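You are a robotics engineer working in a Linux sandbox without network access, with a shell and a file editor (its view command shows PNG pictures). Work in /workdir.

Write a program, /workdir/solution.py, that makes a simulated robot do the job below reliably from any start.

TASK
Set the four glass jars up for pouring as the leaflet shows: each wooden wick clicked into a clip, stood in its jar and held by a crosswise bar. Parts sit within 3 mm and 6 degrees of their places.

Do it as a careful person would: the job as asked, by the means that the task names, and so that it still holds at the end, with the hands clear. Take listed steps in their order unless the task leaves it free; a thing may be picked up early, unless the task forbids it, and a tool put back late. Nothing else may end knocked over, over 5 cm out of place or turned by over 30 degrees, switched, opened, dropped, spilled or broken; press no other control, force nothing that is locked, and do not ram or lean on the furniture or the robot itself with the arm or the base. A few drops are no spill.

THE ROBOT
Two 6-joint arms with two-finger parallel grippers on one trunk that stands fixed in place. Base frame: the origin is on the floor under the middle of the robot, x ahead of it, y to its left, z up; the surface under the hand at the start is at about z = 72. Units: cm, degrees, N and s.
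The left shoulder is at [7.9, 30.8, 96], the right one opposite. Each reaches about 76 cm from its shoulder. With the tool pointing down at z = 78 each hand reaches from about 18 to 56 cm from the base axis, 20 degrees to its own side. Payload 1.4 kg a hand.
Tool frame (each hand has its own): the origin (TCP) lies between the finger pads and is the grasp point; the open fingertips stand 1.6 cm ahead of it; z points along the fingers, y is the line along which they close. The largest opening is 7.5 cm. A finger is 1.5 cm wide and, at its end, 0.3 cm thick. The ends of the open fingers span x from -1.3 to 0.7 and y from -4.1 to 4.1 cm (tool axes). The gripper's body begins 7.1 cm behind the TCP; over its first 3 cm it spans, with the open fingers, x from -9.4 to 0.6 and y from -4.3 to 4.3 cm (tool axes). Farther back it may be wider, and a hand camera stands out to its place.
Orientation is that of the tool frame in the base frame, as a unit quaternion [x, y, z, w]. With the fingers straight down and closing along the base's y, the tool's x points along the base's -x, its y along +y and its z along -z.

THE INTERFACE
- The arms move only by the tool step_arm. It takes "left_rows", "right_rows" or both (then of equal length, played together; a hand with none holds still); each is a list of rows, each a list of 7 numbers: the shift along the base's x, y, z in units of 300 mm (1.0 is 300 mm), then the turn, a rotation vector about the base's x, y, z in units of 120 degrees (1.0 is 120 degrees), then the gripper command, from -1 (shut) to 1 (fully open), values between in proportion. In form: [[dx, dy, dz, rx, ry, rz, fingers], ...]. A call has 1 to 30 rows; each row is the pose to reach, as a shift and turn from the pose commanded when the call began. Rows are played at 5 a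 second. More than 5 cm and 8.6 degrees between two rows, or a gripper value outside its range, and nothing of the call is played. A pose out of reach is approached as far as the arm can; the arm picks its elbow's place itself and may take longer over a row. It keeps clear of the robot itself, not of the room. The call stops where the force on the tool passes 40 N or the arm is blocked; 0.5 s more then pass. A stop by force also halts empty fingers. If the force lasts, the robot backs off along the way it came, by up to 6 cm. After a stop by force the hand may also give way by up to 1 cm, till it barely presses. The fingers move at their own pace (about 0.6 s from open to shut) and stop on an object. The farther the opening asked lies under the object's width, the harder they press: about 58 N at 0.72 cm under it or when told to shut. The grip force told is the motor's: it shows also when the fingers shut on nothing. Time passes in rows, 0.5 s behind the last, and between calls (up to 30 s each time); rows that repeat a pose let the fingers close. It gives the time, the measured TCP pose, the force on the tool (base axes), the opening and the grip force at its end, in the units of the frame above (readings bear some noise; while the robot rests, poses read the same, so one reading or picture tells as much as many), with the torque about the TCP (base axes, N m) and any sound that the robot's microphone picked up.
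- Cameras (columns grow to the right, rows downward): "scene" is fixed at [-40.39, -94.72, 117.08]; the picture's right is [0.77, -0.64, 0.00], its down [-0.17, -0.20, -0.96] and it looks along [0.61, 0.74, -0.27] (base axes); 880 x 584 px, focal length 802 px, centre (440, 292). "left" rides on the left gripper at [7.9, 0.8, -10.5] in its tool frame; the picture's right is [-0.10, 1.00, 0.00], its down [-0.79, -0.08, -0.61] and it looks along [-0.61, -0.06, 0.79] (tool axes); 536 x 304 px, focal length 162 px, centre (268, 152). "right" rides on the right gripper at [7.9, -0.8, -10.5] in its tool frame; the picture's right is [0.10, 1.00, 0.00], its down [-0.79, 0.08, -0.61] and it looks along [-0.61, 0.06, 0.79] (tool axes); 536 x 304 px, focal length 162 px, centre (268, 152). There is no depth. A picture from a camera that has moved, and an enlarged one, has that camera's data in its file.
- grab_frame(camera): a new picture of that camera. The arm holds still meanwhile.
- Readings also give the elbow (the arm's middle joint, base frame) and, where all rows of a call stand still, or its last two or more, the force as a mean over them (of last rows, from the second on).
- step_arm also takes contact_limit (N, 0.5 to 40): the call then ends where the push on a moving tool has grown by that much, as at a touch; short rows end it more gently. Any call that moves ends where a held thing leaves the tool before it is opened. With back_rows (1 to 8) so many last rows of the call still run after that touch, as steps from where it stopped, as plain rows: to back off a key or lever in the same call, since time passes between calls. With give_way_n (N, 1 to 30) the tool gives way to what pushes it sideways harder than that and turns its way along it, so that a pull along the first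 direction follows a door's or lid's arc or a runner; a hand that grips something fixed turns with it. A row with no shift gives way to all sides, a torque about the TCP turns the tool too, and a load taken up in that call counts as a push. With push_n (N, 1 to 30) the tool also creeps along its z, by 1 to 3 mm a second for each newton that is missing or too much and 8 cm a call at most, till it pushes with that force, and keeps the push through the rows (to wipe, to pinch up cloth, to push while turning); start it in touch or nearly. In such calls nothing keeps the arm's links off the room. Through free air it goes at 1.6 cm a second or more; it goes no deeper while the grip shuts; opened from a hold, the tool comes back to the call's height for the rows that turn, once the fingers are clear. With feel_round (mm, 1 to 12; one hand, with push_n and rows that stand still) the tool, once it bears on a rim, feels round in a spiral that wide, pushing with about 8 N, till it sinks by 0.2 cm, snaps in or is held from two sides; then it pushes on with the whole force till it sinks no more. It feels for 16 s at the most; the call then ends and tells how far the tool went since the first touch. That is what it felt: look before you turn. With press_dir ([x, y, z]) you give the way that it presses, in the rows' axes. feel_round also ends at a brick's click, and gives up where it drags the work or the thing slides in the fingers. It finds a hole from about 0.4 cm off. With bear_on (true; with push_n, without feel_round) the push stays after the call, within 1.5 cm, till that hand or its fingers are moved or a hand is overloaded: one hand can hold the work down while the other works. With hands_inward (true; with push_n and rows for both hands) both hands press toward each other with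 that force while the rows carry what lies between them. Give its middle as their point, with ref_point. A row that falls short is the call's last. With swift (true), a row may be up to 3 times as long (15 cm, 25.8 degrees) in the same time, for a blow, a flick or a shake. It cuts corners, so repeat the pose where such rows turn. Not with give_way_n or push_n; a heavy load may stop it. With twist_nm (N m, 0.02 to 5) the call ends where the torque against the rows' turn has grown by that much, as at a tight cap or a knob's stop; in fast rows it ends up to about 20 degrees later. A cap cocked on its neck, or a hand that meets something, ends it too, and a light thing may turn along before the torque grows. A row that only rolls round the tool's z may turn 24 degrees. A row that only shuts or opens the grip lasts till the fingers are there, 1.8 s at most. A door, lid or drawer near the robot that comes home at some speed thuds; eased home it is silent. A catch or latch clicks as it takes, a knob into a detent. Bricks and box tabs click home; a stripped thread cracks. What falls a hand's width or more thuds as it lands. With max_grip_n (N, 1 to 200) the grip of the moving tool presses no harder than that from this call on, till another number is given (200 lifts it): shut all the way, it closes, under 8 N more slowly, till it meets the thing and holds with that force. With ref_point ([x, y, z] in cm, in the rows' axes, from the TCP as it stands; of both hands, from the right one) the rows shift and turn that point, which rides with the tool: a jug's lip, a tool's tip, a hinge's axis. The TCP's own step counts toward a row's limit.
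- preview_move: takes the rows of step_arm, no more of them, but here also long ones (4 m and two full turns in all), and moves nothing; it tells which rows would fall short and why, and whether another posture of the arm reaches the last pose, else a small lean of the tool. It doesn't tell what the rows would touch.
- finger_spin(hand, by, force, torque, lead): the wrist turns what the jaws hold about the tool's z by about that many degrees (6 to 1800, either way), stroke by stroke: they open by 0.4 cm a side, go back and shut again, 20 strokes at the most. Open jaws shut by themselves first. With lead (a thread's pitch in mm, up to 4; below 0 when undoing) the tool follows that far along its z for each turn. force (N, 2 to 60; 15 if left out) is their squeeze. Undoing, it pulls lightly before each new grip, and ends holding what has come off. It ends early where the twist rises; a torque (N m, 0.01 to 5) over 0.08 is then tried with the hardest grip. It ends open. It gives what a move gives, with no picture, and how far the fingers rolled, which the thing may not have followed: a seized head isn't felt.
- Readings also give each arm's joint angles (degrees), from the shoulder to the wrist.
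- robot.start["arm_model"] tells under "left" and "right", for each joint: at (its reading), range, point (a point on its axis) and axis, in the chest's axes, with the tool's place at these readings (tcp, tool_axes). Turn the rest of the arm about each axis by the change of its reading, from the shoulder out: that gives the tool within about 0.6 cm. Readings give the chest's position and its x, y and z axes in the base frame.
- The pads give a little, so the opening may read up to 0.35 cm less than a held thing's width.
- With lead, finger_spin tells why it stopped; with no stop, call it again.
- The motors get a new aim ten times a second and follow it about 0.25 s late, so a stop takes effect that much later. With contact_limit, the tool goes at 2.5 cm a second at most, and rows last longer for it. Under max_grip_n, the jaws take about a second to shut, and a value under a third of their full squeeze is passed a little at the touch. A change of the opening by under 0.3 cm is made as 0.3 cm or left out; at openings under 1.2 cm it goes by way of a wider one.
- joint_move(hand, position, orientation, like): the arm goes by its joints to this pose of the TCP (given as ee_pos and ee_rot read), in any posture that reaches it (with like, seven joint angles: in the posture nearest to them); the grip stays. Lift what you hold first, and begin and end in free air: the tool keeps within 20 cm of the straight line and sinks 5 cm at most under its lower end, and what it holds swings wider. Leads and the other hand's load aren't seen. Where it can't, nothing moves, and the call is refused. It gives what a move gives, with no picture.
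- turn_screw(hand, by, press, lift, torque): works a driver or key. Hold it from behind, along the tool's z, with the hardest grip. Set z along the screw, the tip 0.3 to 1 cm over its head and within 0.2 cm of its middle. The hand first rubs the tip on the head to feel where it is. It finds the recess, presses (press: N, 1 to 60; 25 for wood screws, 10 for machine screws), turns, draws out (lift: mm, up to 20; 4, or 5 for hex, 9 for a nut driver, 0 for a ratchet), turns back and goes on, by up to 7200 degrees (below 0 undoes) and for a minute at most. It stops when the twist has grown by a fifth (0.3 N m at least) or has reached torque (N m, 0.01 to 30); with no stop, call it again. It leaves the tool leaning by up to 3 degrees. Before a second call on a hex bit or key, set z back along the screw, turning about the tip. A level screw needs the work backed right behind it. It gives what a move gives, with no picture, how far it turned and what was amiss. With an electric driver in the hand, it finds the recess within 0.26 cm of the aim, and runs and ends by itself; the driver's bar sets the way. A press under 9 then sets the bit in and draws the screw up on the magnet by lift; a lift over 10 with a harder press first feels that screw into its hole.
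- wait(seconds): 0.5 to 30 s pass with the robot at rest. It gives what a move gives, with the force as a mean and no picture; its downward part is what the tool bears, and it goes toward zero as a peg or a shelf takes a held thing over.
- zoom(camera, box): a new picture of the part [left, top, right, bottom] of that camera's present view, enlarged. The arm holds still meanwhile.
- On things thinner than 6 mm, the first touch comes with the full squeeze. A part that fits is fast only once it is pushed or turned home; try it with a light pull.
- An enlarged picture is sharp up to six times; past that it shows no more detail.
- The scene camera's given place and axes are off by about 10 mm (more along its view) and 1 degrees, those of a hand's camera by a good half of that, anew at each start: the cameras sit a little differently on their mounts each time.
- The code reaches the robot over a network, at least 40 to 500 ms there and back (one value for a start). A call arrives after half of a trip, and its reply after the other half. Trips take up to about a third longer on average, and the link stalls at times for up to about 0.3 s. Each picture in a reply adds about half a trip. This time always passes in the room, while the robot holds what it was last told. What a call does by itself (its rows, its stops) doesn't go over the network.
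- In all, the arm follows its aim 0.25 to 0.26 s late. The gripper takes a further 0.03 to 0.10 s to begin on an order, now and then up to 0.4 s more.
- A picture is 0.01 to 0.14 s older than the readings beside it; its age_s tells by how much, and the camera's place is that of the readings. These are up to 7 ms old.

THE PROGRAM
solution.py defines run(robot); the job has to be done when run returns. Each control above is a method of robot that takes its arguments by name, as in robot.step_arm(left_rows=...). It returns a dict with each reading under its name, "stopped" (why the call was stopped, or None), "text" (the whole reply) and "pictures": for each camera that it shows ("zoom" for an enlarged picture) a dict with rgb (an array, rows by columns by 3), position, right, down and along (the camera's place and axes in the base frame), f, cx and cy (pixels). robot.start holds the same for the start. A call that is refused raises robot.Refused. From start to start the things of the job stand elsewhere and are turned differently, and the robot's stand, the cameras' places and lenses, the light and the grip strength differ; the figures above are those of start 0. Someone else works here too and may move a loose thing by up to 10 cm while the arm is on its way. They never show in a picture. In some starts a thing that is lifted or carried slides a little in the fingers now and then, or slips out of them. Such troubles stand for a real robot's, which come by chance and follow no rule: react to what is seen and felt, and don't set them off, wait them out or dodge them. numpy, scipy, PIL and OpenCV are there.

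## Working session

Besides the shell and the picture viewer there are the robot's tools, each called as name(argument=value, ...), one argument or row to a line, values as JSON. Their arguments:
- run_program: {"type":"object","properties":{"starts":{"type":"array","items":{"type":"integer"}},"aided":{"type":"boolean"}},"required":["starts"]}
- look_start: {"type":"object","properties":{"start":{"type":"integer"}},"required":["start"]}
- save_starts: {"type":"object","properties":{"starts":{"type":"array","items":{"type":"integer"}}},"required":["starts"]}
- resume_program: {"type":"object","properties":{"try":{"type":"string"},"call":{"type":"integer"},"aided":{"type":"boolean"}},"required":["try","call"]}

Start 0 reads:
clock: 0.0
left_ee_pos: [37.35, 44.79, 94.41]
left_ee_rot: [-0.009, 1.0, 0.01, 0.005]
left_contact_force: [0.4, 0.4, 0.1]
left_ft_torque: [0.03, 0.02, -0.01]
left_width: 7.5
left_grip_force: 0.1
left_joint angles: [-22.2, 24.9, 0.0, 82.1, 72.0, 90.8, -21.3]
left_elbow: [18.21, 35.01, 119.9]
right_ee_pos: [37.19, -35.03, 94.25]
right_ee_rot: [-0.009, 1.0, 0.004, 0.003]
right_contact_force: [-1.0, -0.3, 0.6]
right_ft_torque: [0.01, 0.02, -0.01]
right_width: 7.5
right_grip_force: 0.1
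right_joint angles: [-8.2, 19.4, 0.0, 90.3, 70.1, 89.5, -9.1]
right_elbow: [16.6, -31.52, 120.91]
chest position: [-0.02, 0.0, 96.0]
chest axes: [[1.0, -0.0002, 0.0], [0.0002, 1.0, 0.0], [0.0, 0.0, 1.0]]
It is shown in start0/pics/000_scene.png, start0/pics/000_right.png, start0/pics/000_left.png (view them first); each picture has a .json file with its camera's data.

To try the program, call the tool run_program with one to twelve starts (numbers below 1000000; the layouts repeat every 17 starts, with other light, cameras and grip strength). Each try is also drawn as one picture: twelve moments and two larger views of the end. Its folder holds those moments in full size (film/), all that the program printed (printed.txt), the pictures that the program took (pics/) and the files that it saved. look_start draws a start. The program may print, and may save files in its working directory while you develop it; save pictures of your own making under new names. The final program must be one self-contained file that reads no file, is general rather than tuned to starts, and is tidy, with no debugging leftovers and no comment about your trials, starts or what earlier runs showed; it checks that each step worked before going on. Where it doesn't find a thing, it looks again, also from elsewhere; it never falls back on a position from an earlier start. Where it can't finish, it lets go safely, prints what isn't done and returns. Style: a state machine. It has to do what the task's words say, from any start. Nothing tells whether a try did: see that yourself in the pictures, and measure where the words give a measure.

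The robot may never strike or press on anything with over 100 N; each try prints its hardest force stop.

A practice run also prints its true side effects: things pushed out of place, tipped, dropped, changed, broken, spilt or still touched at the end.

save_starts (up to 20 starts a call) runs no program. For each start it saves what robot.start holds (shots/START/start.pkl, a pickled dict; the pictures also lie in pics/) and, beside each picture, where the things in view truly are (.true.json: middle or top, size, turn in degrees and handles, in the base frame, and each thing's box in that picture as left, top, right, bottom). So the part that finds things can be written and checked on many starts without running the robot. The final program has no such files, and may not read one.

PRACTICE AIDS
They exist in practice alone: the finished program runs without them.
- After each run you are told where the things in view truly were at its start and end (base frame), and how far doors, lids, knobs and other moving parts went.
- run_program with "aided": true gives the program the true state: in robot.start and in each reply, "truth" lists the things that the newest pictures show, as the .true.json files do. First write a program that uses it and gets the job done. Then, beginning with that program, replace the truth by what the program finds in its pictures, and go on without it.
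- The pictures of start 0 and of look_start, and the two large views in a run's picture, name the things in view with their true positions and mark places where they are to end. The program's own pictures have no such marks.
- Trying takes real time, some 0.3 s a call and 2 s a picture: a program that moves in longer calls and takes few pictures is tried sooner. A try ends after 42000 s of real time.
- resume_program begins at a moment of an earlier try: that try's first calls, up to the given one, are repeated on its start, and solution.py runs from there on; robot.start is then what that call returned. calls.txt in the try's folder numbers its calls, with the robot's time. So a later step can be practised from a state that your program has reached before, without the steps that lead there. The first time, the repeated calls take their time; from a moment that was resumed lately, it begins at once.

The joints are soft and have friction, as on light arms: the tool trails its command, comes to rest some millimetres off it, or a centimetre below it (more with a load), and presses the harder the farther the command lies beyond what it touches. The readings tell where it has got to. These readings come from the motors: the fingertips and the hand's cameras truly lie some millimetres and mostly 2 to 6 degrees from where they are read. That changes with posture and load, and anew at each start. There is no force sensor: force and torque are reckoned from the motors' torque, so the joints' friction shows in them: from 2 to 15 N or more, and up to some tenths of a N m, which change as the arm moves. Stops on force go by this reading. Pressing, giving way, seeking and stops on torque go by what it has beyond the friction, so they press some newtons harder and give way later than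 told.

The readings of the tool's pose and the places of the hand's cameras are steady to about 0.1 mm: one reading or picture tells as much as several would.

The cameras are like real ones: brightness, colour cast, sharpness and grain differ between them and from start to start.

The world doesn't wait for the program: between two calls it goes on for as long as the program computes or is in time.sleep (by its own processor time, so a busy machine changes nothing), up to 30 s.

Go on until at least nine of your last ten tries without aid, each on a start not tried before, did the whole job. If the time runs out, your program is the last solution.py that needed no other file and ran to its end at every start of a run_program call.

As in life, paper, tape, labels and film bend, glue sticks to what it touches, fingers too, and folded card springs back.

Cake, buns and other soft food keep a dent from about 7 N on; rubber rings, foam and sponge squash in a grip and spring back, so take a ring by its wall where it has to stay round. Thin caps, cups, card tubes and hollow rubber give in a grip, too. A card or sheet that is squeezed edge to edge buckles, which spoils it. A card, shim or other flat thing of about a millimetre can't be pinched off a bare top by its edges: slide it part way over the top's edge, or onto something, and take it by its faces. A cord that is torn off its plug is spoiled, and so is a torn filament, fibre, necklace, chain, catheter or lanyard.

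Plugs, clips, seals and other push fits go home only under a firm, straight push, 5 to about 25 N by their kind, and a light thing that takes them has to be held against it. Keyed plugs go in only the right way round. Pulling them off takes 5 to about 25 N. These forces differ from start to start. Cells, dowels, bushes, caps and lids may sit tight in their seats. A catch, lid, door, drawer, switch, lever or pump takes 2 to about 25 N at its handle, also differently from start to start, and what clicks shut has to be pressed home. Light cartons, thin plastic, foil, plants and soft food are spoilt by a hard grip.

```bash
cd /workdir; ls -laR . | head -50; cat start0/pics/*.json; nproc; free -g
```

```text
.:
total 16
drwxr-xr-x  4 agent agent 4096 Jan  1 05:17 .
drwxr-xr-x 22 root  root  4096 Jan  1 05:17 ..
drwxr-xr-x  2 agent agent 4096 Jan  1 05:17 pics
drwxr-xr-x  3 agent agent 4096 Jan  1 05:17 start0

./pics:
total 8
drwxr-xr-x 2 agent agent 4096 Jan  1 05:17 .
drwxr-xr-x 4 agent agent 4096 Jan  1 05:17 ..

./start0:
total 12
drwxr-xr-x 3 agent agent 4096 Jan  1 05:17 .
drwxr-xr-x 4 agent agent 4096 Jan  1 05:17 ..
drwxr-xr-x 2 agent agent 4096 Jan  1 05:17 pics

./start0/pics:
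total 1180
drwxr-xr-x 2 agent agent   4096 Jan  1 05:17 .
drwxr-xr-x 3 agent agent   4096 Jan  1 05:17 ..
-rw-r--r-- 1 agent agent    196 Jan  1  1970 000_left.json
-rw-r--r-- 1 agent agent 243508 Jan  1  1970 000_left.png
-rw-r--r-- 1 agent agent    195 Jan  1  1970 000_right.json
-rw-r--r-- 1 agent agent 261056 Jan  1  1970 000_right.png
-rw-r--r-- 1 agent agent    196 Jan  1  1970 000_scene.json
-rw-r--r-- 1 agent agent 678638 Jan  1  1970 000_scene.png
{"position": [29.38, 45.26, 104.91], "right": [0.0809, 0.9965, 0.0202], "down": [0.7819, -0.076, 0.6188], "along": [0.6182, -0.0343, -0.7853], "f": 162.5, "cx": 268.0, "cy": 152.0, "age_s": 0.037}{"position": [29.13, -36.16, 104.69], "right": [-0.1145, 0.9934, 0.008], "down": [0.7823, 0.0852, 0.617], "along": [0.6123, 0.0769, -0.7869], "f": 162.5, "cx": 268.0, "cy": 152.0, "age_s": 0.028}{"position": [-40.39, -94.72, 117.08], "right": [0.7708, -0.637, 0.0], "down": [-0.1694, -0.2049, -0.964], "along": [0.6141, 0.7431, -0.2658], "f": 802.3, "cx": 440.0, "cy": 292.0, "age_s": 0.091}2
               total        used        free      shared  buff/cache   available
Mem:               3           0           3           0           0           3
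Swap:              0           0           0
```

View /workdir/start0/pics/000_scene.png

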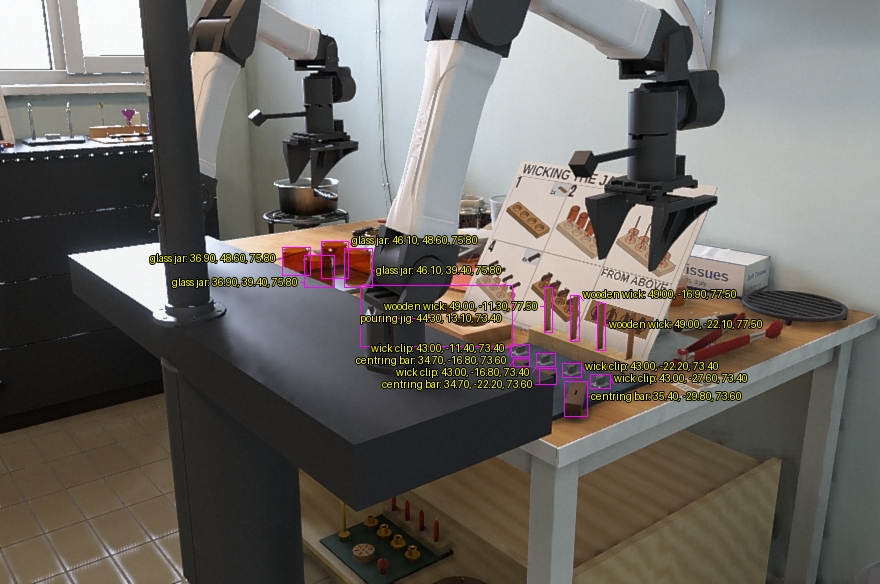

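View /workdir/start0/pics/000_right.png

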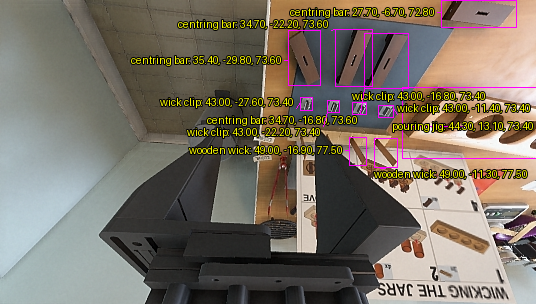

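View /workdir/start0/pics/000_left.png

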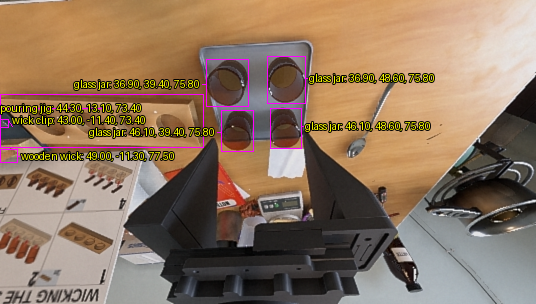

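save_starts(
  starts=[0,1,2,3,4,5,6,7,8,9,10,11,12,13,14,15,16],
)

```text
shots/0: start.pkl, pics/000_scene.true.json, pics/000_right.true.json, pics/000_left.true.json
shots/1: start.pkl, pics/000_scene.true.json, pics/000_right.true.json, pics/000_left.true.json
shots/2: start.pkl, pics/000_scene.true.json, pics/000_right.true.json, pics/000_left.true.json
shots/3: start.pkl, pics/000_scene.true.json, pics/000_right.true.json, pics/000_left.true.json
shots/4: start.pkl, pics/000_scene.true.json, pics/000_right.true.json, pics/000_left.true.json
shots/5: start.pkl, pics/000_scene.true.json, pics/000_right.true.json, pics/000_left.true.json
shots/6: start.pkl, pics/000_scene.true.json, pics/000_right.true.json, pics/000_left.true.json
shots/7: start.pkl, pics/000_scene.true.json, pics/000_right.true.json, pics/000_left.true.json
shots/8: start.pkl, pics/000_scene.true.json, pics/000_right.true.json, pics/000_left.true.json
shots/9: start.pkl, pics/000_scene.true.json, pics/000_right.true.json, pics/000_left.true.json
shots/10: start.pkl, pics/000_scene.true.json, pics/000_right.true.json, pics/000_left.true.json
shots/11: start.pkl, pics/000_scene.true.json, pics/000_right.true.json, pics/000_left.true.json
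shots/12: start.pkl, pics/000_scene.true.json, pics/000_right.true.json, pics/000_left.true.json
shots/13: start.pkl, pics/000_scene.true.json, pics/000_right.true.json, pics/000_left.true.json
shots/14: start.pkl, pics/000_scene.true.json, pics/000_right.true.json, pics/000_left.true.json
shots/15: start.pkl, pics/000_scene.true.json, pics/000_right.true.json, pics/000_left.true.json
shots/16: start.pkl, pics/000_scene.true.json, pics/000_right.true.json, pics/000_left.true.json
```

look_start(
  start=1,
)

```text
clock: 0.0
left_ee_pos: [27.38, 0.91, 97.09]
left_ee_rot: [0.009, 1.0, -0.002, 0.008]
left_contact_force: [-0.2, -0.2, 0.2]
left_ft_torque: [0.0, -0.01, -0.02]
left_width: 7.5
left_grip_force: 0.1
left_joint angles: [48.8, 25.7, 0.0, 74.9, 78.7, 90.6, 47.7]
left_elbow: [14.89, 19.91, 119.8]
right_ee_pos: [30.7, -24.63, 99.52]
right_ee_rot: [-0.002, 1.0, 0.008, -0.001]
right_contact_force: [-0.4, -0.6, 0.8]
right_ft_torque: [0.0, -0.01, -0.01]
right_width: 7.5
right_grip_force: 0.2
right_joint angles: [10.0, 5.2, 0.0, 95.7, 79.1, 89.1, 9.8]
right_elbow: [10.31, -29.2, 122.3]
chest position: [-0.02, -0.0, 96.0]
chest axes: [[1.0, -0.0002, 0.0], [0.0002, 1.0, 0.0], [0.0, 0.0, 1.0]]
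pictures: runs/002_start1/pics/000_scene.png, runs/002_start1/pics/000_right.png, runs/002_start1/pics/000_left.png
```

```bash
cd /workdir; ls shots/0 shots/0/pics; for c in scene left right; do echo $c; python3 -c "
import json
d=json.load(open('shots/0/pics/000_$c.true.json'))
print(json.dumps(d)[:5000])"; done; python3 -c "
import pickle
d=pickle.load(open('shots/0/start.pkl','rb'))
for k,v in d.items():
    if k=='pictures':
        for c,p in v.items(): print(c,{a:(b.shape if hasattr(b,'shape') else b) for a,b in p.items()})
    else: print(k,v)
"; python3 -c "import cv2,scipy,numpy,sys;print(cv2.__version__,scipy.__version__,numpy.__version__,sys.version)"; pip list 2>/dev/null
```

```text
shots/0:
pics
start.pkl

shots/0/pics:
000_left.json
000_left.png
000_left.true.json
000_right.json
000_right.png
000_right.true.json
000_scene.json
000_scene.png
000_scene.true.json
scene
{"time_s": 0.0, "things": [{"name": "pouring jig", "centre": [44.3, 13.1, 73.4], "size": [34.4, 10.0, 2.8], "yaw": -95.0, "tilt": 0, "foot_top_z": [72.0, 74.8], "box": [360, 285, 512, 346]}, {"name": "glass jar", "centre": [36.9, 48.6, 75.8], "size": [5.6, 5.6, 6.8], "yaw": -90.0, "tilt": 0, "foot_top_z": [72.4, 79.2], "box": [282, 247, 310, 275]}, {"name": "wick clip", "centre": [43.0, -11.4, 73.4], "size": [2.2, 1.8, 1.3], "yaw": 0.0, "tilt": 0, "foot_top_z": [72.8, 74.1], "box": [511, 344, 529, 356]}, {"name": "centring bar", "centre": [27.7, -6.7, 72.8], "size": [7.6, 2.2, 1.6], "yaw": 89.0, "tilt": 0, "foot_top_z": [72.0, 73.6]}, {"name": "glass jar", "centre": [36.9, 39.4, 75.8], "size": [5.6, 5.6, 6.8], "yaw": -90.0, "tilt": 0, "foot_top_z": [72.4, 79.2], "box": [304, 255, 334, 287]}, {"name": "wick clip", "centre": [43.0, -16.8, 73.4], "size": [2.2, 1.8, 1.3], "yaw": 0.0, "tilt": 0,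 "foot_top_z": [72.8, 74.1], "box": [536, 353, 555, 366]}, {"name": "centring bar", "centre": [34.7, -16.8, 73.6], "size": [7.6, 2.2, 1.6], "yaw": 0.0, "tilt": 0, "foot_top_z": [72.8, 74.4], "box": [513, 358, 529, 366]}, {"name": "glass jar", "centre": [46.1, 39.4, 75.8], "size": [5.6, 5.6, 6.8], "yaw": -90.0, "tilt": 0, "foot_top_z": [72.4, 79.2], "box": [344, 248, 372, 287]}, {"name": "wick clip", "centre": [43.0, -22.2, 73.4], "size": [2.2, 1.8, 1.3], "yaw": 0.0, "tilt": 0, "foot_top_z": [72.8, 74.1], "box": [562, 363, 581, 377]}, {"name": "centring bar", "centre": [34.7, -22.2, 73.6], "size": [7.6, 2.2, 1.6], "yaw": 0.0, "tilt": 0, "foot_top_z": [72.8, 74.4], "box": [539, 368, 556, 384]}, {"name": "glass jar", "centre": [46.1, 48.6, 75.8], "size": [5.6, 5.6, 6.8], "yaw": -90.0, "tilt": 0, "foot_top_z": [72.4, 79.2], "box": [321, 241, 348, 278]}, {"name": "wick clip", "centre": [43.0, -27.6, 73.4], "size": [2.2, 1.8, 1.3], "yaw": 0.0, "tilt": 0, "foot_top_z": [72.8, 74.1], "box": [590, 374, 610, 388]}, {"name": "centring bar", "centre": [35.4, -29.8, 73.6], "size": [7.6, 2.2, 1.6], "yaw": 36.0, "tilt": 0, "foot_top_z": [72.8, 74.4], "box": [564, 381, 587, 416]}, {"name": "wooden wick", "centre": [49.0, -11.3, 77.5], "size": [1.3, 0.1, 9.5], "yaw": 0.0, "tilt": 1, "foot_top_z": [72.8, 82.3], "box": [544, 287, 552, 332]}, {"name": "wooden wick", "centre": [49.0, -16.9, 77.5], "size": [1.3, 0.1, 9.5], "yaw": 0.0, "tilt": 1, "foot_top_z": [72.8, 82.3], "box": [570, 295, 579, 341]}, {"name": "wooden wick", "centre": [49.0, -22.1, 77.5], "size": [1.3, 0.1, 9.5], "yaw": 0.0, "tilt": 1, "foot_top_z": [72.8, 82.3], "box": [597, 303, 605, 350]}]}
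left
{"time_s": 0.0, "things": [{"name": "pouring jig", "centre": [44.3, 13.1, 73.4], "size": [34.4, 10.0, 2.8], "yaw": -95.0, "tilt": 0, "foot_top_z": [72.0, 74.8], "box": [0, 94, 203, 147]}, {"name": "glass jar", "centre": [36.9, 48.6, 75.8], "size": [5.6, 5.6, 6.8], "yaw": -90.0, "tilt": 0, "foot_top_z": [72.4, 79.2], "box": [267, 56, 305, 103]}, {"name": "wick clip", "centre": [43.0, -11.4, 73.4], "size": [2.2, 1.8, 1.3], "yaw": 0.0, "tilt": 0, "foot_top_z": [72.8, 74.1], "box": [0, 119, 8, 127]}, {"name": "centring bar", "centre": [27.7, -6.7, 72.8], "size": [7.6, 2.2, 1.6], "yaw": 89.0, "tilt": 0, "foot_top_z": [72.0, 73.6]}, {"name": "glass jar", "centre": [36.9, 39.4, 75.8], "size": [5.6, 5.6, 6.8], "yaw": -90.0, "tilt": 0, "foot_top_z": [72.4, 79.2], "box": [206, 59, 248, 106]}, {"name": "wick clip", "centre": [43.0, -16.8, 73.4], "size": [2.2, 1.8, 1.3], "yaw": 0.0, "tilt": 0, "foot_top_z": [72.8, 74.1]}, {"name": "centring bar", "centre": [34.7, -16.8, 73.6], "size": [7.6, 2.2, 1.6], "yaw": 0.0, "tilt": 0, "foot_top_z": [72.8, 74.4]}, {"name": "glass jar", "centre": [46.1, 39.4, 75.8], "size": [5.6, 5.6, 6.8], "yaw": -90.0, "tilt": 0, "foot_top_z": [72.4, 79.2], "box": [221, 110, 253, 151]}, {"name": "wick clip", "centre": [43.0, -22.2, 73.4], "size": [2.2, 1.8, 1.3], "yaw": 0.0, "tilt": 0, "foot_top_z": [72.8, 74.1]}, {"name": "centring bar", "centre": [34.7, -22.2, 73.6], "size": [7.6, 2.2, 1.6], "yaw": 0.0, "tilt": 0, "foot_top_z": [72.8, 74.4]}, {"name": "glass jar", "centre": [46.1, 48.6, 75.8], "size": [5.6, 5.6, 6.8], "yaw": -90.0, "tilt": 0, "foot_top_z": [72.4, 79.2], "box": [270, 108, 301, 148]}, {"name": "wick clip", "centre": [43.0, -27.6, 73.4], "size": [2.2, 1.8, 1.3], "yaw": 0.0, "tilt": 0, "foot_top_z": [72.8, 74.1]}, {"name": "centring bar", "centre":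 [35.4, -29.8, 73.6], "size": [7.6, 2.2, 1.6], "yaw": 36.0, "tilt": 0, "foot_top_z": [72.8, 74.4]}, {"name": "wooden wick", "centre": [49.0, -11.3, 77.5], "size": [1.3, 0.1, 9.5], "yaw": 0.0, "tilt": 1, "foot_top_z": [72.8, 82.3], "box": [0, 149, 17, 162]}, {"name": "wooden wick", "centre": [49.0, -16.9, 77.5], "size": [1.3, 0.1, 9.5], "yaw": 0.0, "tilt": 1, "foot_top_z": [72.8, 82.3]}, {"name": "wooden wick", "centre": [49.0, -22.1, 77.5], "size": [1.3, 0.1, 9.5], "yaw": 0.0, "tilt": 1, "foot_top_z": [72.8, 82.3]}]}
right
{"time_s": 0.0, "things": [{"name": "pouring jig", "centre": [44.3, 13.1, 73.4], "size": [34.4, 10.0, 2.8], "yaw": -95.0, "tilt": 0, "foot_top_z": [72.0, 74.8], "box": [402, 87, 536, 158]}, {"name": "glass jar", "centre": [36.9, 48.6, 75.8], "size": [5.6, 5.6, 6.8], "yaw": -90.0, "tilt": 0, "foot_top_z": [72.4, 79.2]}, {"name": "wick clip", "centre": [43.0, -11.4, 73.4], "size": [2.2, 1.8, 1.3], "yaw": 0.0, "tilt": 0, "foot_top_z": [72.8, 74.1], "box": [378, 105, 393, 117]}, {"name": "centring bar", "centre": [27.7, -6.7, 72.8], "size": [7.6, 2.2, 1.6], "yaw": 89.0, "tilt": 0, "foot_top_z": [72.0, 73.6], "box": [441, 0, 516, 27]}, {"name": "glass jar", "centre": [36.9, 39.4, 75.8], "size": [5.6, 5.6, 6.8], "yaw": -90.0, "tilt": 0, "foot_top_z": [72.4, 79.2]}, {"name": "wick clip", "centre": [43.0, -16.8, 73.4], "size": [2.2, 1.8, 1.3], "yaw": 0.0, "tilt": 0, "foot_top_z": [72.8, 74.1], "box": [352, 102, 366, 114]}, {"name": "centring bar", "centre": [34.7, -16.8, 73.6], "size": [7.6, 2.2, 1.6], "yaw": 0.0, "tilt": 0, "foot_top_z": [72.8, 74.4], "box": [364, 33, 408, 88]}, {"name": "glass jar", "centre": [46.1, 39.4, 75.8], "size": [5.6, 5.6, 6.8], "yaw": -90.0, "tilt": 0, "foot_top_z": [72.4, 79.2]}, {"name": "wick clip", "centre": [43.0, -22.2, 73.4],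 "size": [2.2, 1.8, 1.3], "yaw": 0.0, "tilt": 0, "foot_top_z": [72.8, 74.1], "box": [327, 100, 339, 112]}, {"name": "centring bar", "centre": [34.7, -22.2, 73.6], "size": [7.6, 2.2, 1.6], "yaw": 0.0, "tilt": 0, "foot_top_z": [72.8, 74.4], "box": [335, 29, 372, 86]}, {"name": "glass jar", "centre": [46.1, 48.6, 75.8], "size": [5.6, 5.6, 6.8], "yaw": -90.0, "tilt": 0, "foot_top_z": [72.4, 79.2]}, {"name": "wick clip", "centre": [43.0, -27.6, 73.4], "size": [2.2, 1.8, 1.3], "yaw": 0.0, "tilt": 0, "foot_top_z": [72.8, 74.1], "box": [300, 97, 312, 110]}, {"name": "centring bar", "centre": [35.4, -29.8, 73.6], "size": [7.6, 2.2, 1.6], "yaw": 36.0, "tilt": 0, "foot_top_z": [72.8, 74.4], "box": [288, 30, 320, 85]}, {"name": "wooden wick", "centre": [49.0, -11.3, 77.5], "size": [1.3, 0.1, 9.5], "yaw": 0.0, "tilt": 1, "foot_top_z": [72.8, 82.3], "box": [374, 138, 397, 167]}, {"name": "wooden wick", "centre": [49.0, -16.9, 77.5], "size": [1.3, 0.1, 9.5], "yaw": 0.0, "tilt": 1, "foot_top_z": [72.8, 82.3], "box": [349, 137, 366, 165]}, {"name": "wooden wick", "centre": [49.0, -22.1, 77.5], "size": [1.3, 0.1, 9.5], "yaw": 0.0, "tilt": 1, "foot_top_z": [72.8, 82.3]}]}
stopped None
text clock: 0.0
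left_ee_pos: [37.35, 44.79, 94.41]
left_ee_rot: [-0.009, 1.0, 0.01, 0.005]
left_contact_force: [0.4, 0.4, 0.1]
left_ft_torque: [0.03, 0.02, -0.01]
left_width: 7.5
left_grip_force: 0.1
left_joint angles: [-22.2, 24.9, 0.0, 82.1, 72.0, 90.8, -21.3]
left_elbow: [18.21, 35.01, 119.9]
right_ee_pos: [37.19, -35.03, 94.25]
right_ee_rot: [-0.009, 1.0, 0.004, 0.003]
right_contact_force: [-1.0, -0.3, 0.6]
right_ft_torque: [0.01, 0.02, -0.01]
right_width: 7.5
right_grip_force: 0.1
right_joint angles: [-8.2, 19.4, 0.0, 90.3, 70.1, 89.5, -9.1]
right_elbow: [16.6, -31.52, 120.91]
chest position: [-0.02, 0.0, 96.0]
chest axes: [[1.0, -0.0002, 0.0], [0.0002, 1.0, 0.0], [0.0, 0.0, 1.0]]
clock 0.0
left_ee_pos [37.35, 44.79, 94.41]
left_ee_rot [-0.009, 1.0, 0.01, 0.005]
left_contact_force [0.4, 0.4, 0.1]
left_ft_torque [0.03, 0.02, -0.01]
left_width 7.5
left_grip_force 0.1
left_joint angles [-22.2, 24.9, 0.0, 82.1, 72.0, 90.8, -21.3]
left_elbow [18.21, 35.01, 119.9]
right_ee_pos [37.19, -35.03, 94.25]
right_ee_rot [-0.009, 1.0, 0.004, 0.003]
right_contact_force [-1.0, -0.3, 0.6]
right_ft_torque [0.01, 0.02, -0.01]
right_width 7.5
right_grip_force 0.1
right_joint angles [-8.2, 19.4, 0.0, 90.3, 70.1, 89.5, -9.1]
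right_elbow [16.6, -31.52, 120.91]
chest position [-0.02, 0.0, 96.0]
chest axes [[1.0, -0.0002, 0.0], [0.0002, 1.0, 0.0], [0.0, 0.0, 1.0]]
scene {'position': (3,), 'right': (3,), 'down': (3,), 'along': (3,), 'f': 802.3, 'cx': 440.0, 'cy': 292.0, 'age_s': 0.091, 'rgb': (584, 880, 3)}
right {'position': (3,), 'right': (3,), 'down': (3,), 'along': (3,), 'f': 162.5, 'cx': 268.0, 'cy': 152.0, 'age_s': 0.028, 'rgb': (304, 536, 3)}
left {'position': (3,), 'right': (3,), 'down': (3,), 'along': (3,), 'f': 162.5, 'cx': 268.0, 'cy': 152.0, 'age_s': 0.037, 'rgb': (304, 536, 3)}
arm_model {'left': {'at': [-22.23, 24.95, 0.0, 82.1, 72.03, 90.83, -21.27], 'range': [[-148.0, 173.0], [-88.0, 118.0], [0.0, 0.0], [2.0, 175.0], [-88.0, 88.0], [2.0, 178.0], [-118.0, 118.0]], 'point': [[6.0, 30.0, -4.09], [7.85, 30.75, 0.0], [7.85, 30.75, 0.0], [18.16, 34.97, 23.94], [41.47, 44.49, 22.49], [45.24, 46.04, 15.16], [41.61, 44.61, 11.56]], 'axis': [[0.0, 0.0, -1.0], [-0.3783, 0.9257, 0.0], [0.0, 0.0, 0.0], [-0.3783, 0.9257, 0.0], [-0.3783, 0.9257, 0.0], [0.9255, 0.3783, 0.0162], [-0.0095, -0.0195, 0.9998]], 'slides': [False, False, False, False, False, False, False], 'tcp': [37.34, 44.79, -1.58], 'tool_axes': [[-0.9998, -0.0168, -0.0098], [-0.017, 0.9997, 0.0194], [0.0095, 0.0195, -0.9998]]}, 'right': {'at': [-8.16, 19.38, 0.0, 90.35, 70.09, 89.47, -9.14], 'range': [[-148.0, 173.0], [-88.0, 118.0], [0.0, 0.0], [2.0, 175.0], [-88.0, 88.0], [2.0, 178.0], [-118.0, 118.0]], 'point': [[6.0, -30.0, -4.09], [7.98, -30.28, 0.0], [7.98, -30.28, 0.0], [16.65, -31.52, 24.9], [41.48, -35.08, 22.29], [45.42, -35.65, 14.9], [41.52, -35.06, 11.36]], 'axis': [[0.0, 0.0, 1.0], [0.1419, 0.9899, 0.0], [0.0, 0.0, 0.0], [0.1419, 0.9899, 0.0], [0.1419, 0.9899, 0.0], [-0.9899, 0.1419, -0.0032], [0.0045, 0.0087, -1.0]],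 'slides': [False, False, False, False, False, False, False], 'tcp': [37.18, -35.02, -1.76], 'tool_axes': [[-0.9998, -0.0172, -0.0047], [-0.0173, 0.9998, 0.0087], [0.0045, 0.0087, -1.0]]}}
4.12.0 1.16.1 2.3.5 3.13.15 (main, Aug  5 2026, 12:25:43) [GCC 15.3.0]
```

View /workdir/runs/002_start1/pics/000_scene.png

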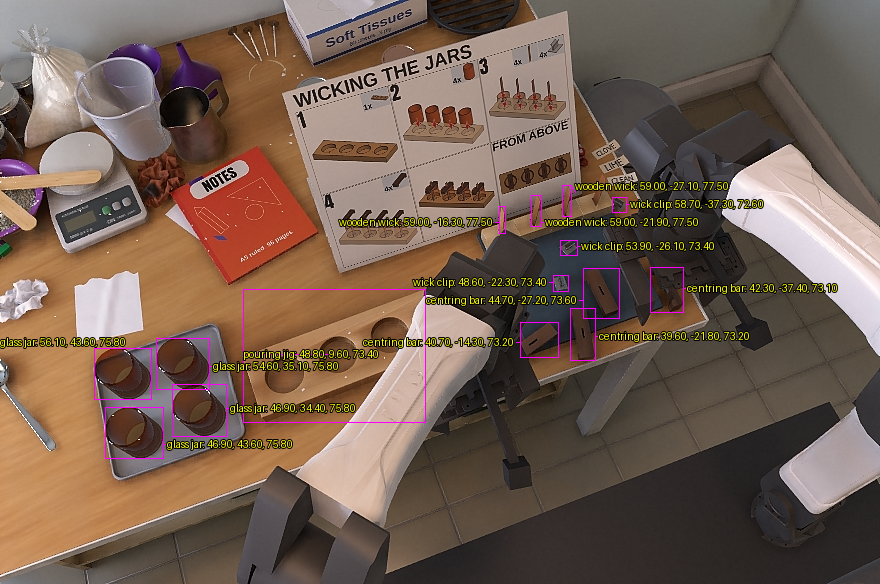

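```bash
cd /workdir; mkdir -p v; cat > sheet.py <<'E'
import pickle,numpy as np,cv2
for g,rng in enumerate([range(0,6),range(6,12),range(12,17)]):
    ims=[]
    for s in rng:
        d=pickle.load(open(f'shots/{s}/start.pkl','rb'))
        im=d['pictures']['scene']['rgb'][:,:,::-1].copy()
        cv2.putText(im,str(s),(10,30),0,1,(0,255,255),2)
        ims.append(im)
    while len(ims)<6: ims.append(np.zeros_like(ims[0]))
    cv2.imwrite(f'v/sheet{g}.jpg',np.vstack([np.hstack(ims[i:i+2]) for i in (0,2,4)]))
E
python3 sheet.py
python3 - <<'E'
import json,pickle
for s in range(17):
    d=pickle.load(open(f'/workdir/shots/{s}/start.pkl','rb'))
    print('==',s,d['left_ee_pos'],d['right_ee_pos'],d['chest position'],'cam',d['pictures']['scene']['position'],d['pictures']['scene']['f'],d['pictures']['left']['f'],d['pictures']['right']['f'])
    t=json.load(open(f'/workdir/shots/{s}/pics/000_scene.true.json'))['things']
    by={}
    for x in t: by.setdefault(x['name'],[]).append(x)
    for n,l in by.items():
        print('  ',n,l[0]['size'],' '.join(f"{x['centre']}/{x['yaw']:.0f}/{x['tilt']}" for x in l))
E
```

```text
== 0 [37.35, 44.79, 94.41] [37.19, -35.03, 94.25] [-0.02, 0.0, 96.0] cam [-40.39 -94.72 117.08] 802.3 162.5 162.5
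   pouring jig [34.4, 10.0, 2.8] [44.3, 13.1, 73.4]/-95/0
   glass jar [5.6, 5.6, 6.8] [36.9, 48.6, 75.8]/-90/0 [36.9, 39.4, 75.8]/-90/0 [46.1, 39.4, 75.8]/-90/0 [46.1, 48.6, 75.8]/-90/0
   wick clip [2.2, 1.8, 1.3] [43.0, -11.4, 73.4]/0/0 [43.0, -16.8, 73.4]/0/0 [43.0, -22.2, 73.4]/0/0 [43.0, -27.6, 73.4]/0/0
   centring bar [7.6, 2.2, 1.6] [27.7, -6.7, 72.8]/89/0 [34.7, -16.8, 73.6]/0/0 [34.7, -22.2, 73.6]/0/0 [35.4, -29.8, 73.6]/36/0
   wooden wick [1.3, 0.1, 9.5] [49.0, -11.3, 77.5]/0/1 [49.0, -16.9, 77.5]/0/1 [49.0, -22.1, 77.5]/0/1
== 1 [27.38, 0.91, 97.09] [30.7, -24.63, 99.52] [-0.02, -0.0, 96.0] cam [  6.92  11.75 178.65] 753.7 162.5 162.5
   pouring jig [34.4, 10.0, 2.8] [48.8, 9.6, 73.4]/-88/0
   glass jar [5.6, 5.6, 6.8] [46.9, 43.6, 75.8]/-90/0 [46.9, 34.4, 75.8]/-90/0 [54.6, 35.1, 75.8]/-157/0 [56.1, 43.6, 75.8]/-90/0
   wick clip [2.2, 1.8, 1.3] [52.6, -15.4, 73.4]/-56/0 [48.6, -22.3, 73.4]/-8/0 [53.9, -26.1, 73.4]/-73/0 [58.7, -37.3, 72.6]/-147/0
   centring bar [7.6, 2.2, 1.6] [40.7, -14.3, 73.2]/105/7 [39.6, -21.8, 73.2]/-13/7 [44.7, -27.2, 73.6]/0/0 [42.3, -37.4, 73.1]/177/90
   wooden wick [1.3, 0.1, 9.5] [59.0, -16.3, 77.5]/0/1 [59.0, -21.9, 77.5]/0/1 [59.0, -27.1, 77.5]/0/1
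== 2 [38.48, 42.42, 94.43] [29.84, -25.75, 98.93] [0.01, 0.0, 96.0] cam [-10.51  75.57 186.35] 802.3 162.5 162.5
   pouring jig [34.4, 10.0, 2.8] [44.2, 8.1, 73.4]/99/0
   glass jar [5.6, 5.6, 6.8] [41.9, 43.6, 75.8]/-90/0 [41.9, 34.4, 75.8]/-90/0 [49.4, 35.4, 75.8]/14/0 [51.1, 43.6, 75.8]/-90/0
   wick clip [2.2, 1.8, 1.3] [47.1, -15.6, 73.4]/-1/0 [47.0, -21.0, 73.4]/-1/0 [46.9, -26.4, 73.4]/-1/0 [51.8, -39.3, 72.6]/40/0
   centring bar [7.6, 2.2, 1.6] [38.8, -15.4, 73.6]/-1/0 [38.7, -20.8, 73.6]/-1/0 [38.6, -26.2, 73.6]/-1/0 [38.5, -31.6, 73.6]/-1/0
   wooden wick [1.3, 0.1, 9.5] [53.1, -15.6, 77.5]/-1/1 [53.0, -21.2, 77.5]/-1/1 [52.9, -26.4, 77.5]/-1/1
== 3 [38.34, 42.91, 94.51] [30.51, -24.96, 99.24] [0.0, -0.01, 96.0] cam [-14.86  47.91 163.06] 780.7 162.5 162.5
   pouring jig [34.4, 10.0, 2.8] [36.9, 12.2, 73.4]/-91/0
   glass jar [5.6, 5.6, 6.8] [31.9, 48.6, 75.8]/-90/0 [31.9, 39.4, 75.8]/-90/0 [40.9, 40.6, 75.8]/-78/0 [41.1, 48.6, 75.8]/-90/0
   wick clip [2.2, 1.8, 1.3] [40.1, -12.9, 73.4]/-111/0 [38.0, -16.8, 73.4]/0/0 [39.8, -24.5, 73.4]/72/0 [36.1, -32.6, 72.6]/124/0
   centring bar [7.6, 2.2, 1.6] [29.7, -11.4, 73.6]/0/0 [29.7, -16.8, 73.6]/0/0 [29.7, -22.2, 73.6]/0/0 [26.8, -29.2, 73.2]/-15/7
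   wooden wick [1.3, 0.1, 9.5] [44.0, -11.3, 77.5]/0/1 [44.0, -16.9, 77.5]/0/1 [44.0, -22.1, 77.5]/0/1
== 4 [38.7, 42.4, 93.62] [29.63, -25.98, 99.74] [0.0, -0.0, 95.99] cam [ -2.09  69.28 191.57] 802.3 162.5 162.5
   pouring jig [34.4, 10.0, 2.8] [45.7, 9.1, 73.4]/-96/0
   glass jar [5.6, 5.6, 6.8] [43.1, 42.9, 75.8]/101/0 [41.9, 34.4, 75.8]/-90/0 [51.1, 34.4, 75.8]/-90/0 [51.1, 43.6, 75.8]/-90/0
   wick clip [2.2, 1.8, 1.3] [48.8, -14.5, 73.4]/108/0 [46.7, -20.9, 73.4]/-3/0 [46.4, -26.3, 73.4]/-3/0 [47.0, -32.7, 73.4]/31/0
   centring bar [7.6, 2.2, 1.6] [34.4, -13.7, 73.2]/-16/7 [38.5, -20.4, 73.6]/-3/0 [38.1, -25.8, 73.6]/-3/0 [40.4, -34.6, 73.2]/138/7
   wooden wick [1.3, 0.1, 9.5] [53.1, -15.7, 77.5]/-3/1 [52.7, -21.3, 77.5]/-3/1 [52.4, -26.5, 77.5]/-3/1
== 5 [24.55, 48.05, 100.19] [31.89, -9.85, 94.34] [-0.01, 0.01, 96.0] cam [ 19.64 -54.58 139.05] 802.3 162.5 162.5
   pouring jig [34.4, 10.0, 2.8] [48.7, 27.9, 73.4]/-90/0
   glass jar [5.6, 5.6, 6.8] [41.9, 63.6, 75.8]/-90/0 [43.0, 55.1, 75.8]/52/0 [51.1, 54.4, 75.8]/-90/0 [51.1, 63.6, 75.8]/-90/0
   wick clip [2.2, 1.8, 1.3] [46.2, 5.0, 73.4]/153/0 [50.3, -0.8, 73.4]/110/0 [47.4, -8.6, 73.4]/136/0 [50.7, -17.9, 72.6]/-78/0
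   centring bar [7.6, 2.2, 1.6] [39.7, 3.6, 73.6]/0/0 [39.7, -1.8, 73.6]/0/0 [39.7, -7.2, 73.6]/0/0 [35.3, -15.1, 73.2]/179/7
   wooden wick [1.3, 0.1, 9.5] [54.0, 3.7, 77.5]/0/1 [54.0, -1.9, 77.5]/0/1 [54.0, -7.1, 77.5]/0/1
== 6 [30.33, 14.03, 101.32] [32.28, -52.43, 94.5] [0.01, 0.0, 96.01] cam [ -4.33  26.35 221.45] 802.3 162.5 162.5
   pouring jig [34.4, 10.0, 2.8] [43.5, 24.9, 73.4]/-61/0
   glass jar [5.6, 5.6, 6.8] [41.9, 58.6, 75.8]/-90/0 [41.9, 49.4, 75.8]/-90/0 [51.1, 49.4, 75.8]/-90/0 [51.1, 58.6, 75.8]/-90/0
   wick clip [2.2, 1.8, 1.3] [46.4, 0.6, 73.4]/160/0 [46.4, -8.4, 73.4]/-135/0 [48.0, -12.2, 73.4]/0/0 [44.1, -24.3, 72.6]/71/0
   centring bar [7.6, 2.2, 1.6] [39.7, -1.4, 73.6]/0/0 [39.7, -6.8, 73.6]/0/0 [39.7, -12.2, 73.6]/0/0 [36.4, -19.6, 73.2]/-22/7
   wooden wick [1.3, 0.1, 9.5] [54.0, -1.3, 77.5]/0/1 [54.0, -6.9, 77.5]/0/1 [54.0, -12.1, 77.5]/0/1
== 7 [29.55, 40.49, 99.97] [30.9, -24.57, 101.22] [-0.01, 0.02, 96.0] cam [ -2.52   0.86 174.93] 802.3 162.5 162.5
   pouring jig [34.4, 10.0, 2.8] [49.4, 11.1, 73.4]/-90/0
   glass jar [5.6, 5.6, 6.8] [41.9, 48.6, 75.8]/-90/0 [43.3, 41.1, 75.8]/106/0 [51.1, 39.4, 75.8]/-90/0 [51.1, 48.6, 75.8]/-90/0
   wick clip [2.2, 1.8, 1.3] [48.0, -11.4, 73.4]/0/0 [48.0, -16.8, 73.4]/0/0 [48.0, -22.2, 73.4]/0/0 [49.7, -32.3, 72.6]/-81/0
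   centring bar [7.6, 2.2, 1.6] [39.1, -9.4, 73.2]/-86/7 [39.7, -16.8, 73.6]/0/0 [36.8, -24.0, 73.2]/-5/7 [34.9, -31.3, 73.2]/-145/7
   wooden wick [1.3, 0.1, 9.5] [54.0, -11.3, 77.5]/0/1 [54.0, -16.9, 77.5]/0/1 [54.0, -22.1, 77.5]/0/1
== 8 [37.19, 45.76, 94.5] [34.23, -24.63, 100.41] [-0.01, -0.01, 95.99] cam [  4.47 -71.15 184.41] 802.3 162.5 162.5
   pouring jig [34.4, 10.0, 2.8] [46.3, 14.7, 73.4]/-82/0
   glass jar [5.6, 5.6, 6.8] [41.6, 48.5, 75.8]/-88/0 [41.9, 39.3, 75.8]/-88/0 [51.1, 39.6, 75.8]/-88/0 [49.2, 47.4, 75.8]/75/0
   wick clip [2.2, 1.8, 1.3] [48.0, -9.4, 73.4]/17/0 [46.0, -15.4, 73.4]/-89/0 [48.0, -22.2, 73.4]/0/0 [38.2, -34.6, 72.6]/-44/0
   centring bar [7.6, 2.2, 1.6] [34.2, -11.3, 73.2]/21/7 [39.7, -16.8, 73.6]/0/0 [39.7, -22.2, 73.6]/0/0 [39.7, -27.6, 73.6]/0/0
   wooden wick [1.3, 0.1, 9.5] [54.0, -11.3, 77.5]/0/1 [54.0, -16.9, 77.5]/0/1 [54.0, -22.1, 77.5]/0/1
== 9 [28.39, 42.32, 98.0] [32.79, -21.81, 94.34] [-0.0, 0.01, 95.99] cam [  7.46  -1.01 178.23] 690.8 162.5 162.5
   pouring jig [34.4, 10.0, 2.8] [39.9, 16.9, 73.4]/-98/0
   glass jar [5.6, 5.6, 6.8] [36.9, 53.6, 75.8]/-90/0 [36.9, 44.4, 75.8]/-90/0 [46.1, 44.4, 75.8]/-90/0 [46.1, 53.6, 75.8]/-90/0
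   wick clip [2.2, 1.8, 1.3] [43.0, -6.4, 73.4]/0/0 [44.2, -12.9, 73.4]/-48/0 [43.0, -17.2, 73.4]/0/0 [36.6, -28.6, 72.6]/-12/0
   centring bar [7.6, 2.2, 1.6] [34.7, -6.4, 73.6]/0/0 [31.0, -12.5, 73.2]/4/7 [34.7, -17.2, 73.6]/0/0 [28.1, -26.4, 72.8]/-84/0
   wooden wick [1.3, 0.1, 9.5] [49.0, -6.3, 77.5]/0/1 [49.0, -11.9, 77.5]/0/1 [49.0, -17.1, 77.5]/0/1
== 10 [39.16, 41.83, 94.36] [27.69, -31.7, 97.55] [0.01, -0.0, 96.0] cam [-36.85 -90.92 136.93] 802.3 162.5 162.5
   pouring jig [34.4, 10.0, 2.8] [47.1, 8.1, 73.4]/-89/0
   glass jar [5.6, 5.6, 6.8] [41.9, 43.6, 75.8]/-90/0 [41.9, 34.4, 75.8]/-90/0 [51.1, 34.4, 75.8]/-90/0 [51.1, 43.6, 75.8]/-90/0
   wick clip [2.2, 1.8, 1.3] [48.0, -16.4, 73.4]/0/0 [48.0, -21.8, 73.4]/0/0 [50.4, -28.2, 73.4]/146/0 [49.0, -36.6, 73.1]/82/25
   centring bar [7.6, 2.2, 1.6] [33.6, -13.0, 72.9]/-118/3 [39.7, -21.8, 73.6]/0/0 [39.7, -27.2, 73.6]/0/0 [38.9, -37.9, 73.2]/-165/22
   wooden wick [1.3, 0.1, 9.5] [54.0, -16.3, 77.5]/0/1 [54.0, -21.9, 77.5]/0/1 [54.0, -27.1, 77.5]/0/1
== 11 [28.89, 42.58, 100.23] [32.6, -22.06, 97.12] [0.01, 0.01, 95.99] cam [  3.74   5.65 176.47] 802.3 162.5 162.5
   pouring jig [34.4, 10.0, 2.8] [41.3, 17.0, 73.4]/-83/0
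   glass jar [5.6, 5.6, 6.8] [36.9, 53.6, 75.8]/-90/0 [36.9, 44.4, 75.8]/-90/0 [46.1, 44.4, 75.8]/-90/0 [46.1, 53.6, 75.8]/-90/0
   wick clip [2.2, 1.8, 1.3] [42.9, -5.3, 73.4]/51/0 [41.3, -11.7, 73.4]/1/0 [41.4, -17.1, 73.4]/1/0 [41.7, -20.6, 73.4]/87/0
   centring bar [7.6, 2.2, 1.6] [32.9, -6.5, 73.6]/1/0 [33.0, -11.9, 73.6]/1/0 [33.1, -17.3, 73.6]/1/0 [33.4, -26.8, 73.2]/-162/7
   wooden wick [1.3, 0.1, 9.5] [47.2, -6.0, 77.5]/1/1 [47.3, -11.6, 77.5]/1/1 [47.4, -16.8, 77.5]/1/1
== 12 [28.41, 17.75, 102.01] [25.52, -9.51, 101.24] [-0.0, 0.01, 96.0] cam [  0.82  29.31 180.93] 802.3 162.5 162.5
   pouring jig [34.4, 10.0, 2.8] [40.2, 26.2, 73.4]/74/0
   glass jar [5.6, 5.6, 6.8] [36.9, 63.6, 75.8]/-90/0 [36.9, 54.4, 75.8]/-90/0 [46.1, 54.4, 75.8]/-90/0 [46.1, 63.6, 75.8]/-90/0
   wick clip [2.2, 1.8, 1.3] [43.0, 3.6, 73.4]/0/0 [43.0, -1.8, 73.4]/0/0 [45.4, -5.1, 73.4]/95/0 [46.3, -19.5, 72.6]/-172/0
   centring bar [7.6, 2.2, 1.6] [27.9, 5.8, 72.8]/86/0 [34.7, -1.8, 73.6]/0/0 [34.7, -7.2, 73.6]/0/0 [39.3, -14.3, 73.2]/-108/7
   wooden wick [1.3, 0.1, 9.5] [49.0, 3.7, 77.5]/0/1 [49.0, -1.9, 77.5]/0/1 [49.0, -7.1, 77.5]/0/1
== 13 [38.34, 42.86, 94.65] [31.21, -24.07, 98.18] [-0.01, -0.0, 96.0] cam [ 16.88  17.9  176.38] 733.9 162.5 162.5
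   pouring jig [34.4, 10.0, 2.8] [49.6, 7.6, 73.4]/-104/0
   glass jar [5.6, 5.6, 6.8] [46.9, 43.6, 75.8]/-90/0 [46.9, 34.4, 75.8]/-90/0 [56.1, 34.4, 75.8]/-90/0 [56.1, 43.6, 75.8]/-90/0
   wick clip [2.2, 1.8, 1.3] [51.6, -16.6, 73.4]/0/0 [51.6, -22.0, 73.4]/0/0 [51.6, -27.4, 73.4]/0/0 [51.6, -32.8, 73.4]/0/0
   centring bar [7.6, 2.2, 1.6] [43.3, -16.6, 73.6]/0/0 [43.3, -22.0, 73.6]/0/0 [43.3, -27.4, 73.6]/0/0 [46.9, -34.3, 73.2]/-76/7
   wooden wick [1.3, 0.1, 9.5] [57.6, -16.5, 77.5]/0/1 [57.6, -22.1, 77.5]/0/1 [57.6, -27.3, 77.5]/0/1
== 14 [27.27, 2.09, 94.57] [30.41, -25.04, 99.62] [-0.0, -0.0, 96.0] cam [ 17.54  14.21 177.75] 754.1 162.5 162.5
   pouring jig [34.4, 10.0, 2.8] [48.7, 9.4, 73.4]/-97/0
   glass jar [5.6, 5.6, 6.8] [46.9, 43.6, 75.8]/-90/0 [46.9, 34.4, 75.8]/-90/0 [56.1, 34.4, 75.8]/-90/0 [56.1, 43.6, 75.8]/-90/0
   wick clip [2.2, 1.8, 1.3] [52.8, -14.3, 73.4]/28/0 [51.7, -23.0, 73.4]/106/0 [53.0, -27.2, 73.4]/0/0 [45.7, -38.1, 72.6]/153/0
   centring bar [7.6, 2.2, 1.6] [40.9, -16.6, 73.2]/-177/7 [44.7, -21.8, 73.6]/0/0 [44.7, -27.2, 73.6]/0/0 [42.9, -33.2, 73.6]/0/0
   wooden wick [1.3, 0.1, 9.5] [59.0, -16.3, 77.5]/0/1 [59.0, -21.9, 77.5]/0/1 [59.0, -27.1, 77.5]/0/1
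== 15 [35.21, 48.89, 94.62] [28.48, -17.38, 101.39] [0.01, -0.02, 96.0] cam [ -6.51  75.55 190.73] 802.3 162.5 162.5
   pouring jig [34.4, 10.0, 2.8] [51.6, 19.2, 73.4]/-92/0
   glass jar [5.6, 5.6, 6.8] [46.9, 53.6, 75.8]/-90/0 [46.9, 44.4, 75.8]/-90/0 [56.1, 44.4, 75.8]/-90/0 [56.1, 53.6, 75.8]/-90/0
   wick clip [2.2, 1.8, 1.3] [49.2, -5.2, 73.4]/-14/0 [55.5, -11.0, 73.4]/49/0 [51.0, -17.3, 73.4]/-167/0 [47.3, -29.5, 72.6]/118/0
   centring bar [7.6, 2.2, 1.6] [40.7, -6.7, 73.2]/5/7 [44.7, -11.8, 73.6]/0/0 [44.7, -17.2, 73.6]/0/0 [40.0, -26.0, 73.2]/-83/7
   wooden wick [1.3, 0.1, 9.5] [59.0, -6.3, 77.5]/0/1 [59.0, -11.9, 77.5]/0/1 [59.0, -17.1, 77.5]/0/1
== 16 [27.08, 45.64, 96.35] [25.61, -46.89, 101.0] [0.01, -0.0, 95.99] cam [  1.54 -43.11 169.29] 596.7 162.5 162.5
   pouring jig [34.4, 10.0, 2.8] [49.3, 21.3, 73.4]/-100/0
   glass jar [5.6, 5.6, 6.8] [46.9, 58.6, 75.8]/-90/0 [46.9, 49.4, 75.8]/-90/0 [56.1, 49.4, 75.8]/-90/0 [56.1, 58.6, 75.8]/-90/0
   wick clip [2.2, 1.8, 1.3] [50.3, -1.7, 73.4]/-41/0 [53.0, -6.8, 73.4]/0/0 [53.0, -12.2, 73.4]/0/0 [48.1, -17.6, 73.4]/-58/0
   centring bar [7.6, 2.2, 1.6] [43.5, -0.8, 73.6]/1/0 [44.7, -6.8, 73.6]/0/0 [44.7, -12.2, 73.6]/0/0 [42.5, -22.4, 73.2]/104/7
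   wooden wick [1.3, 0.1, 9.5] [59.0, -1.3, 77.5]/0/1 [59.0, -6.9, 77.5]/0/1 [59.0, -12.1, 77.5]/0/1
```

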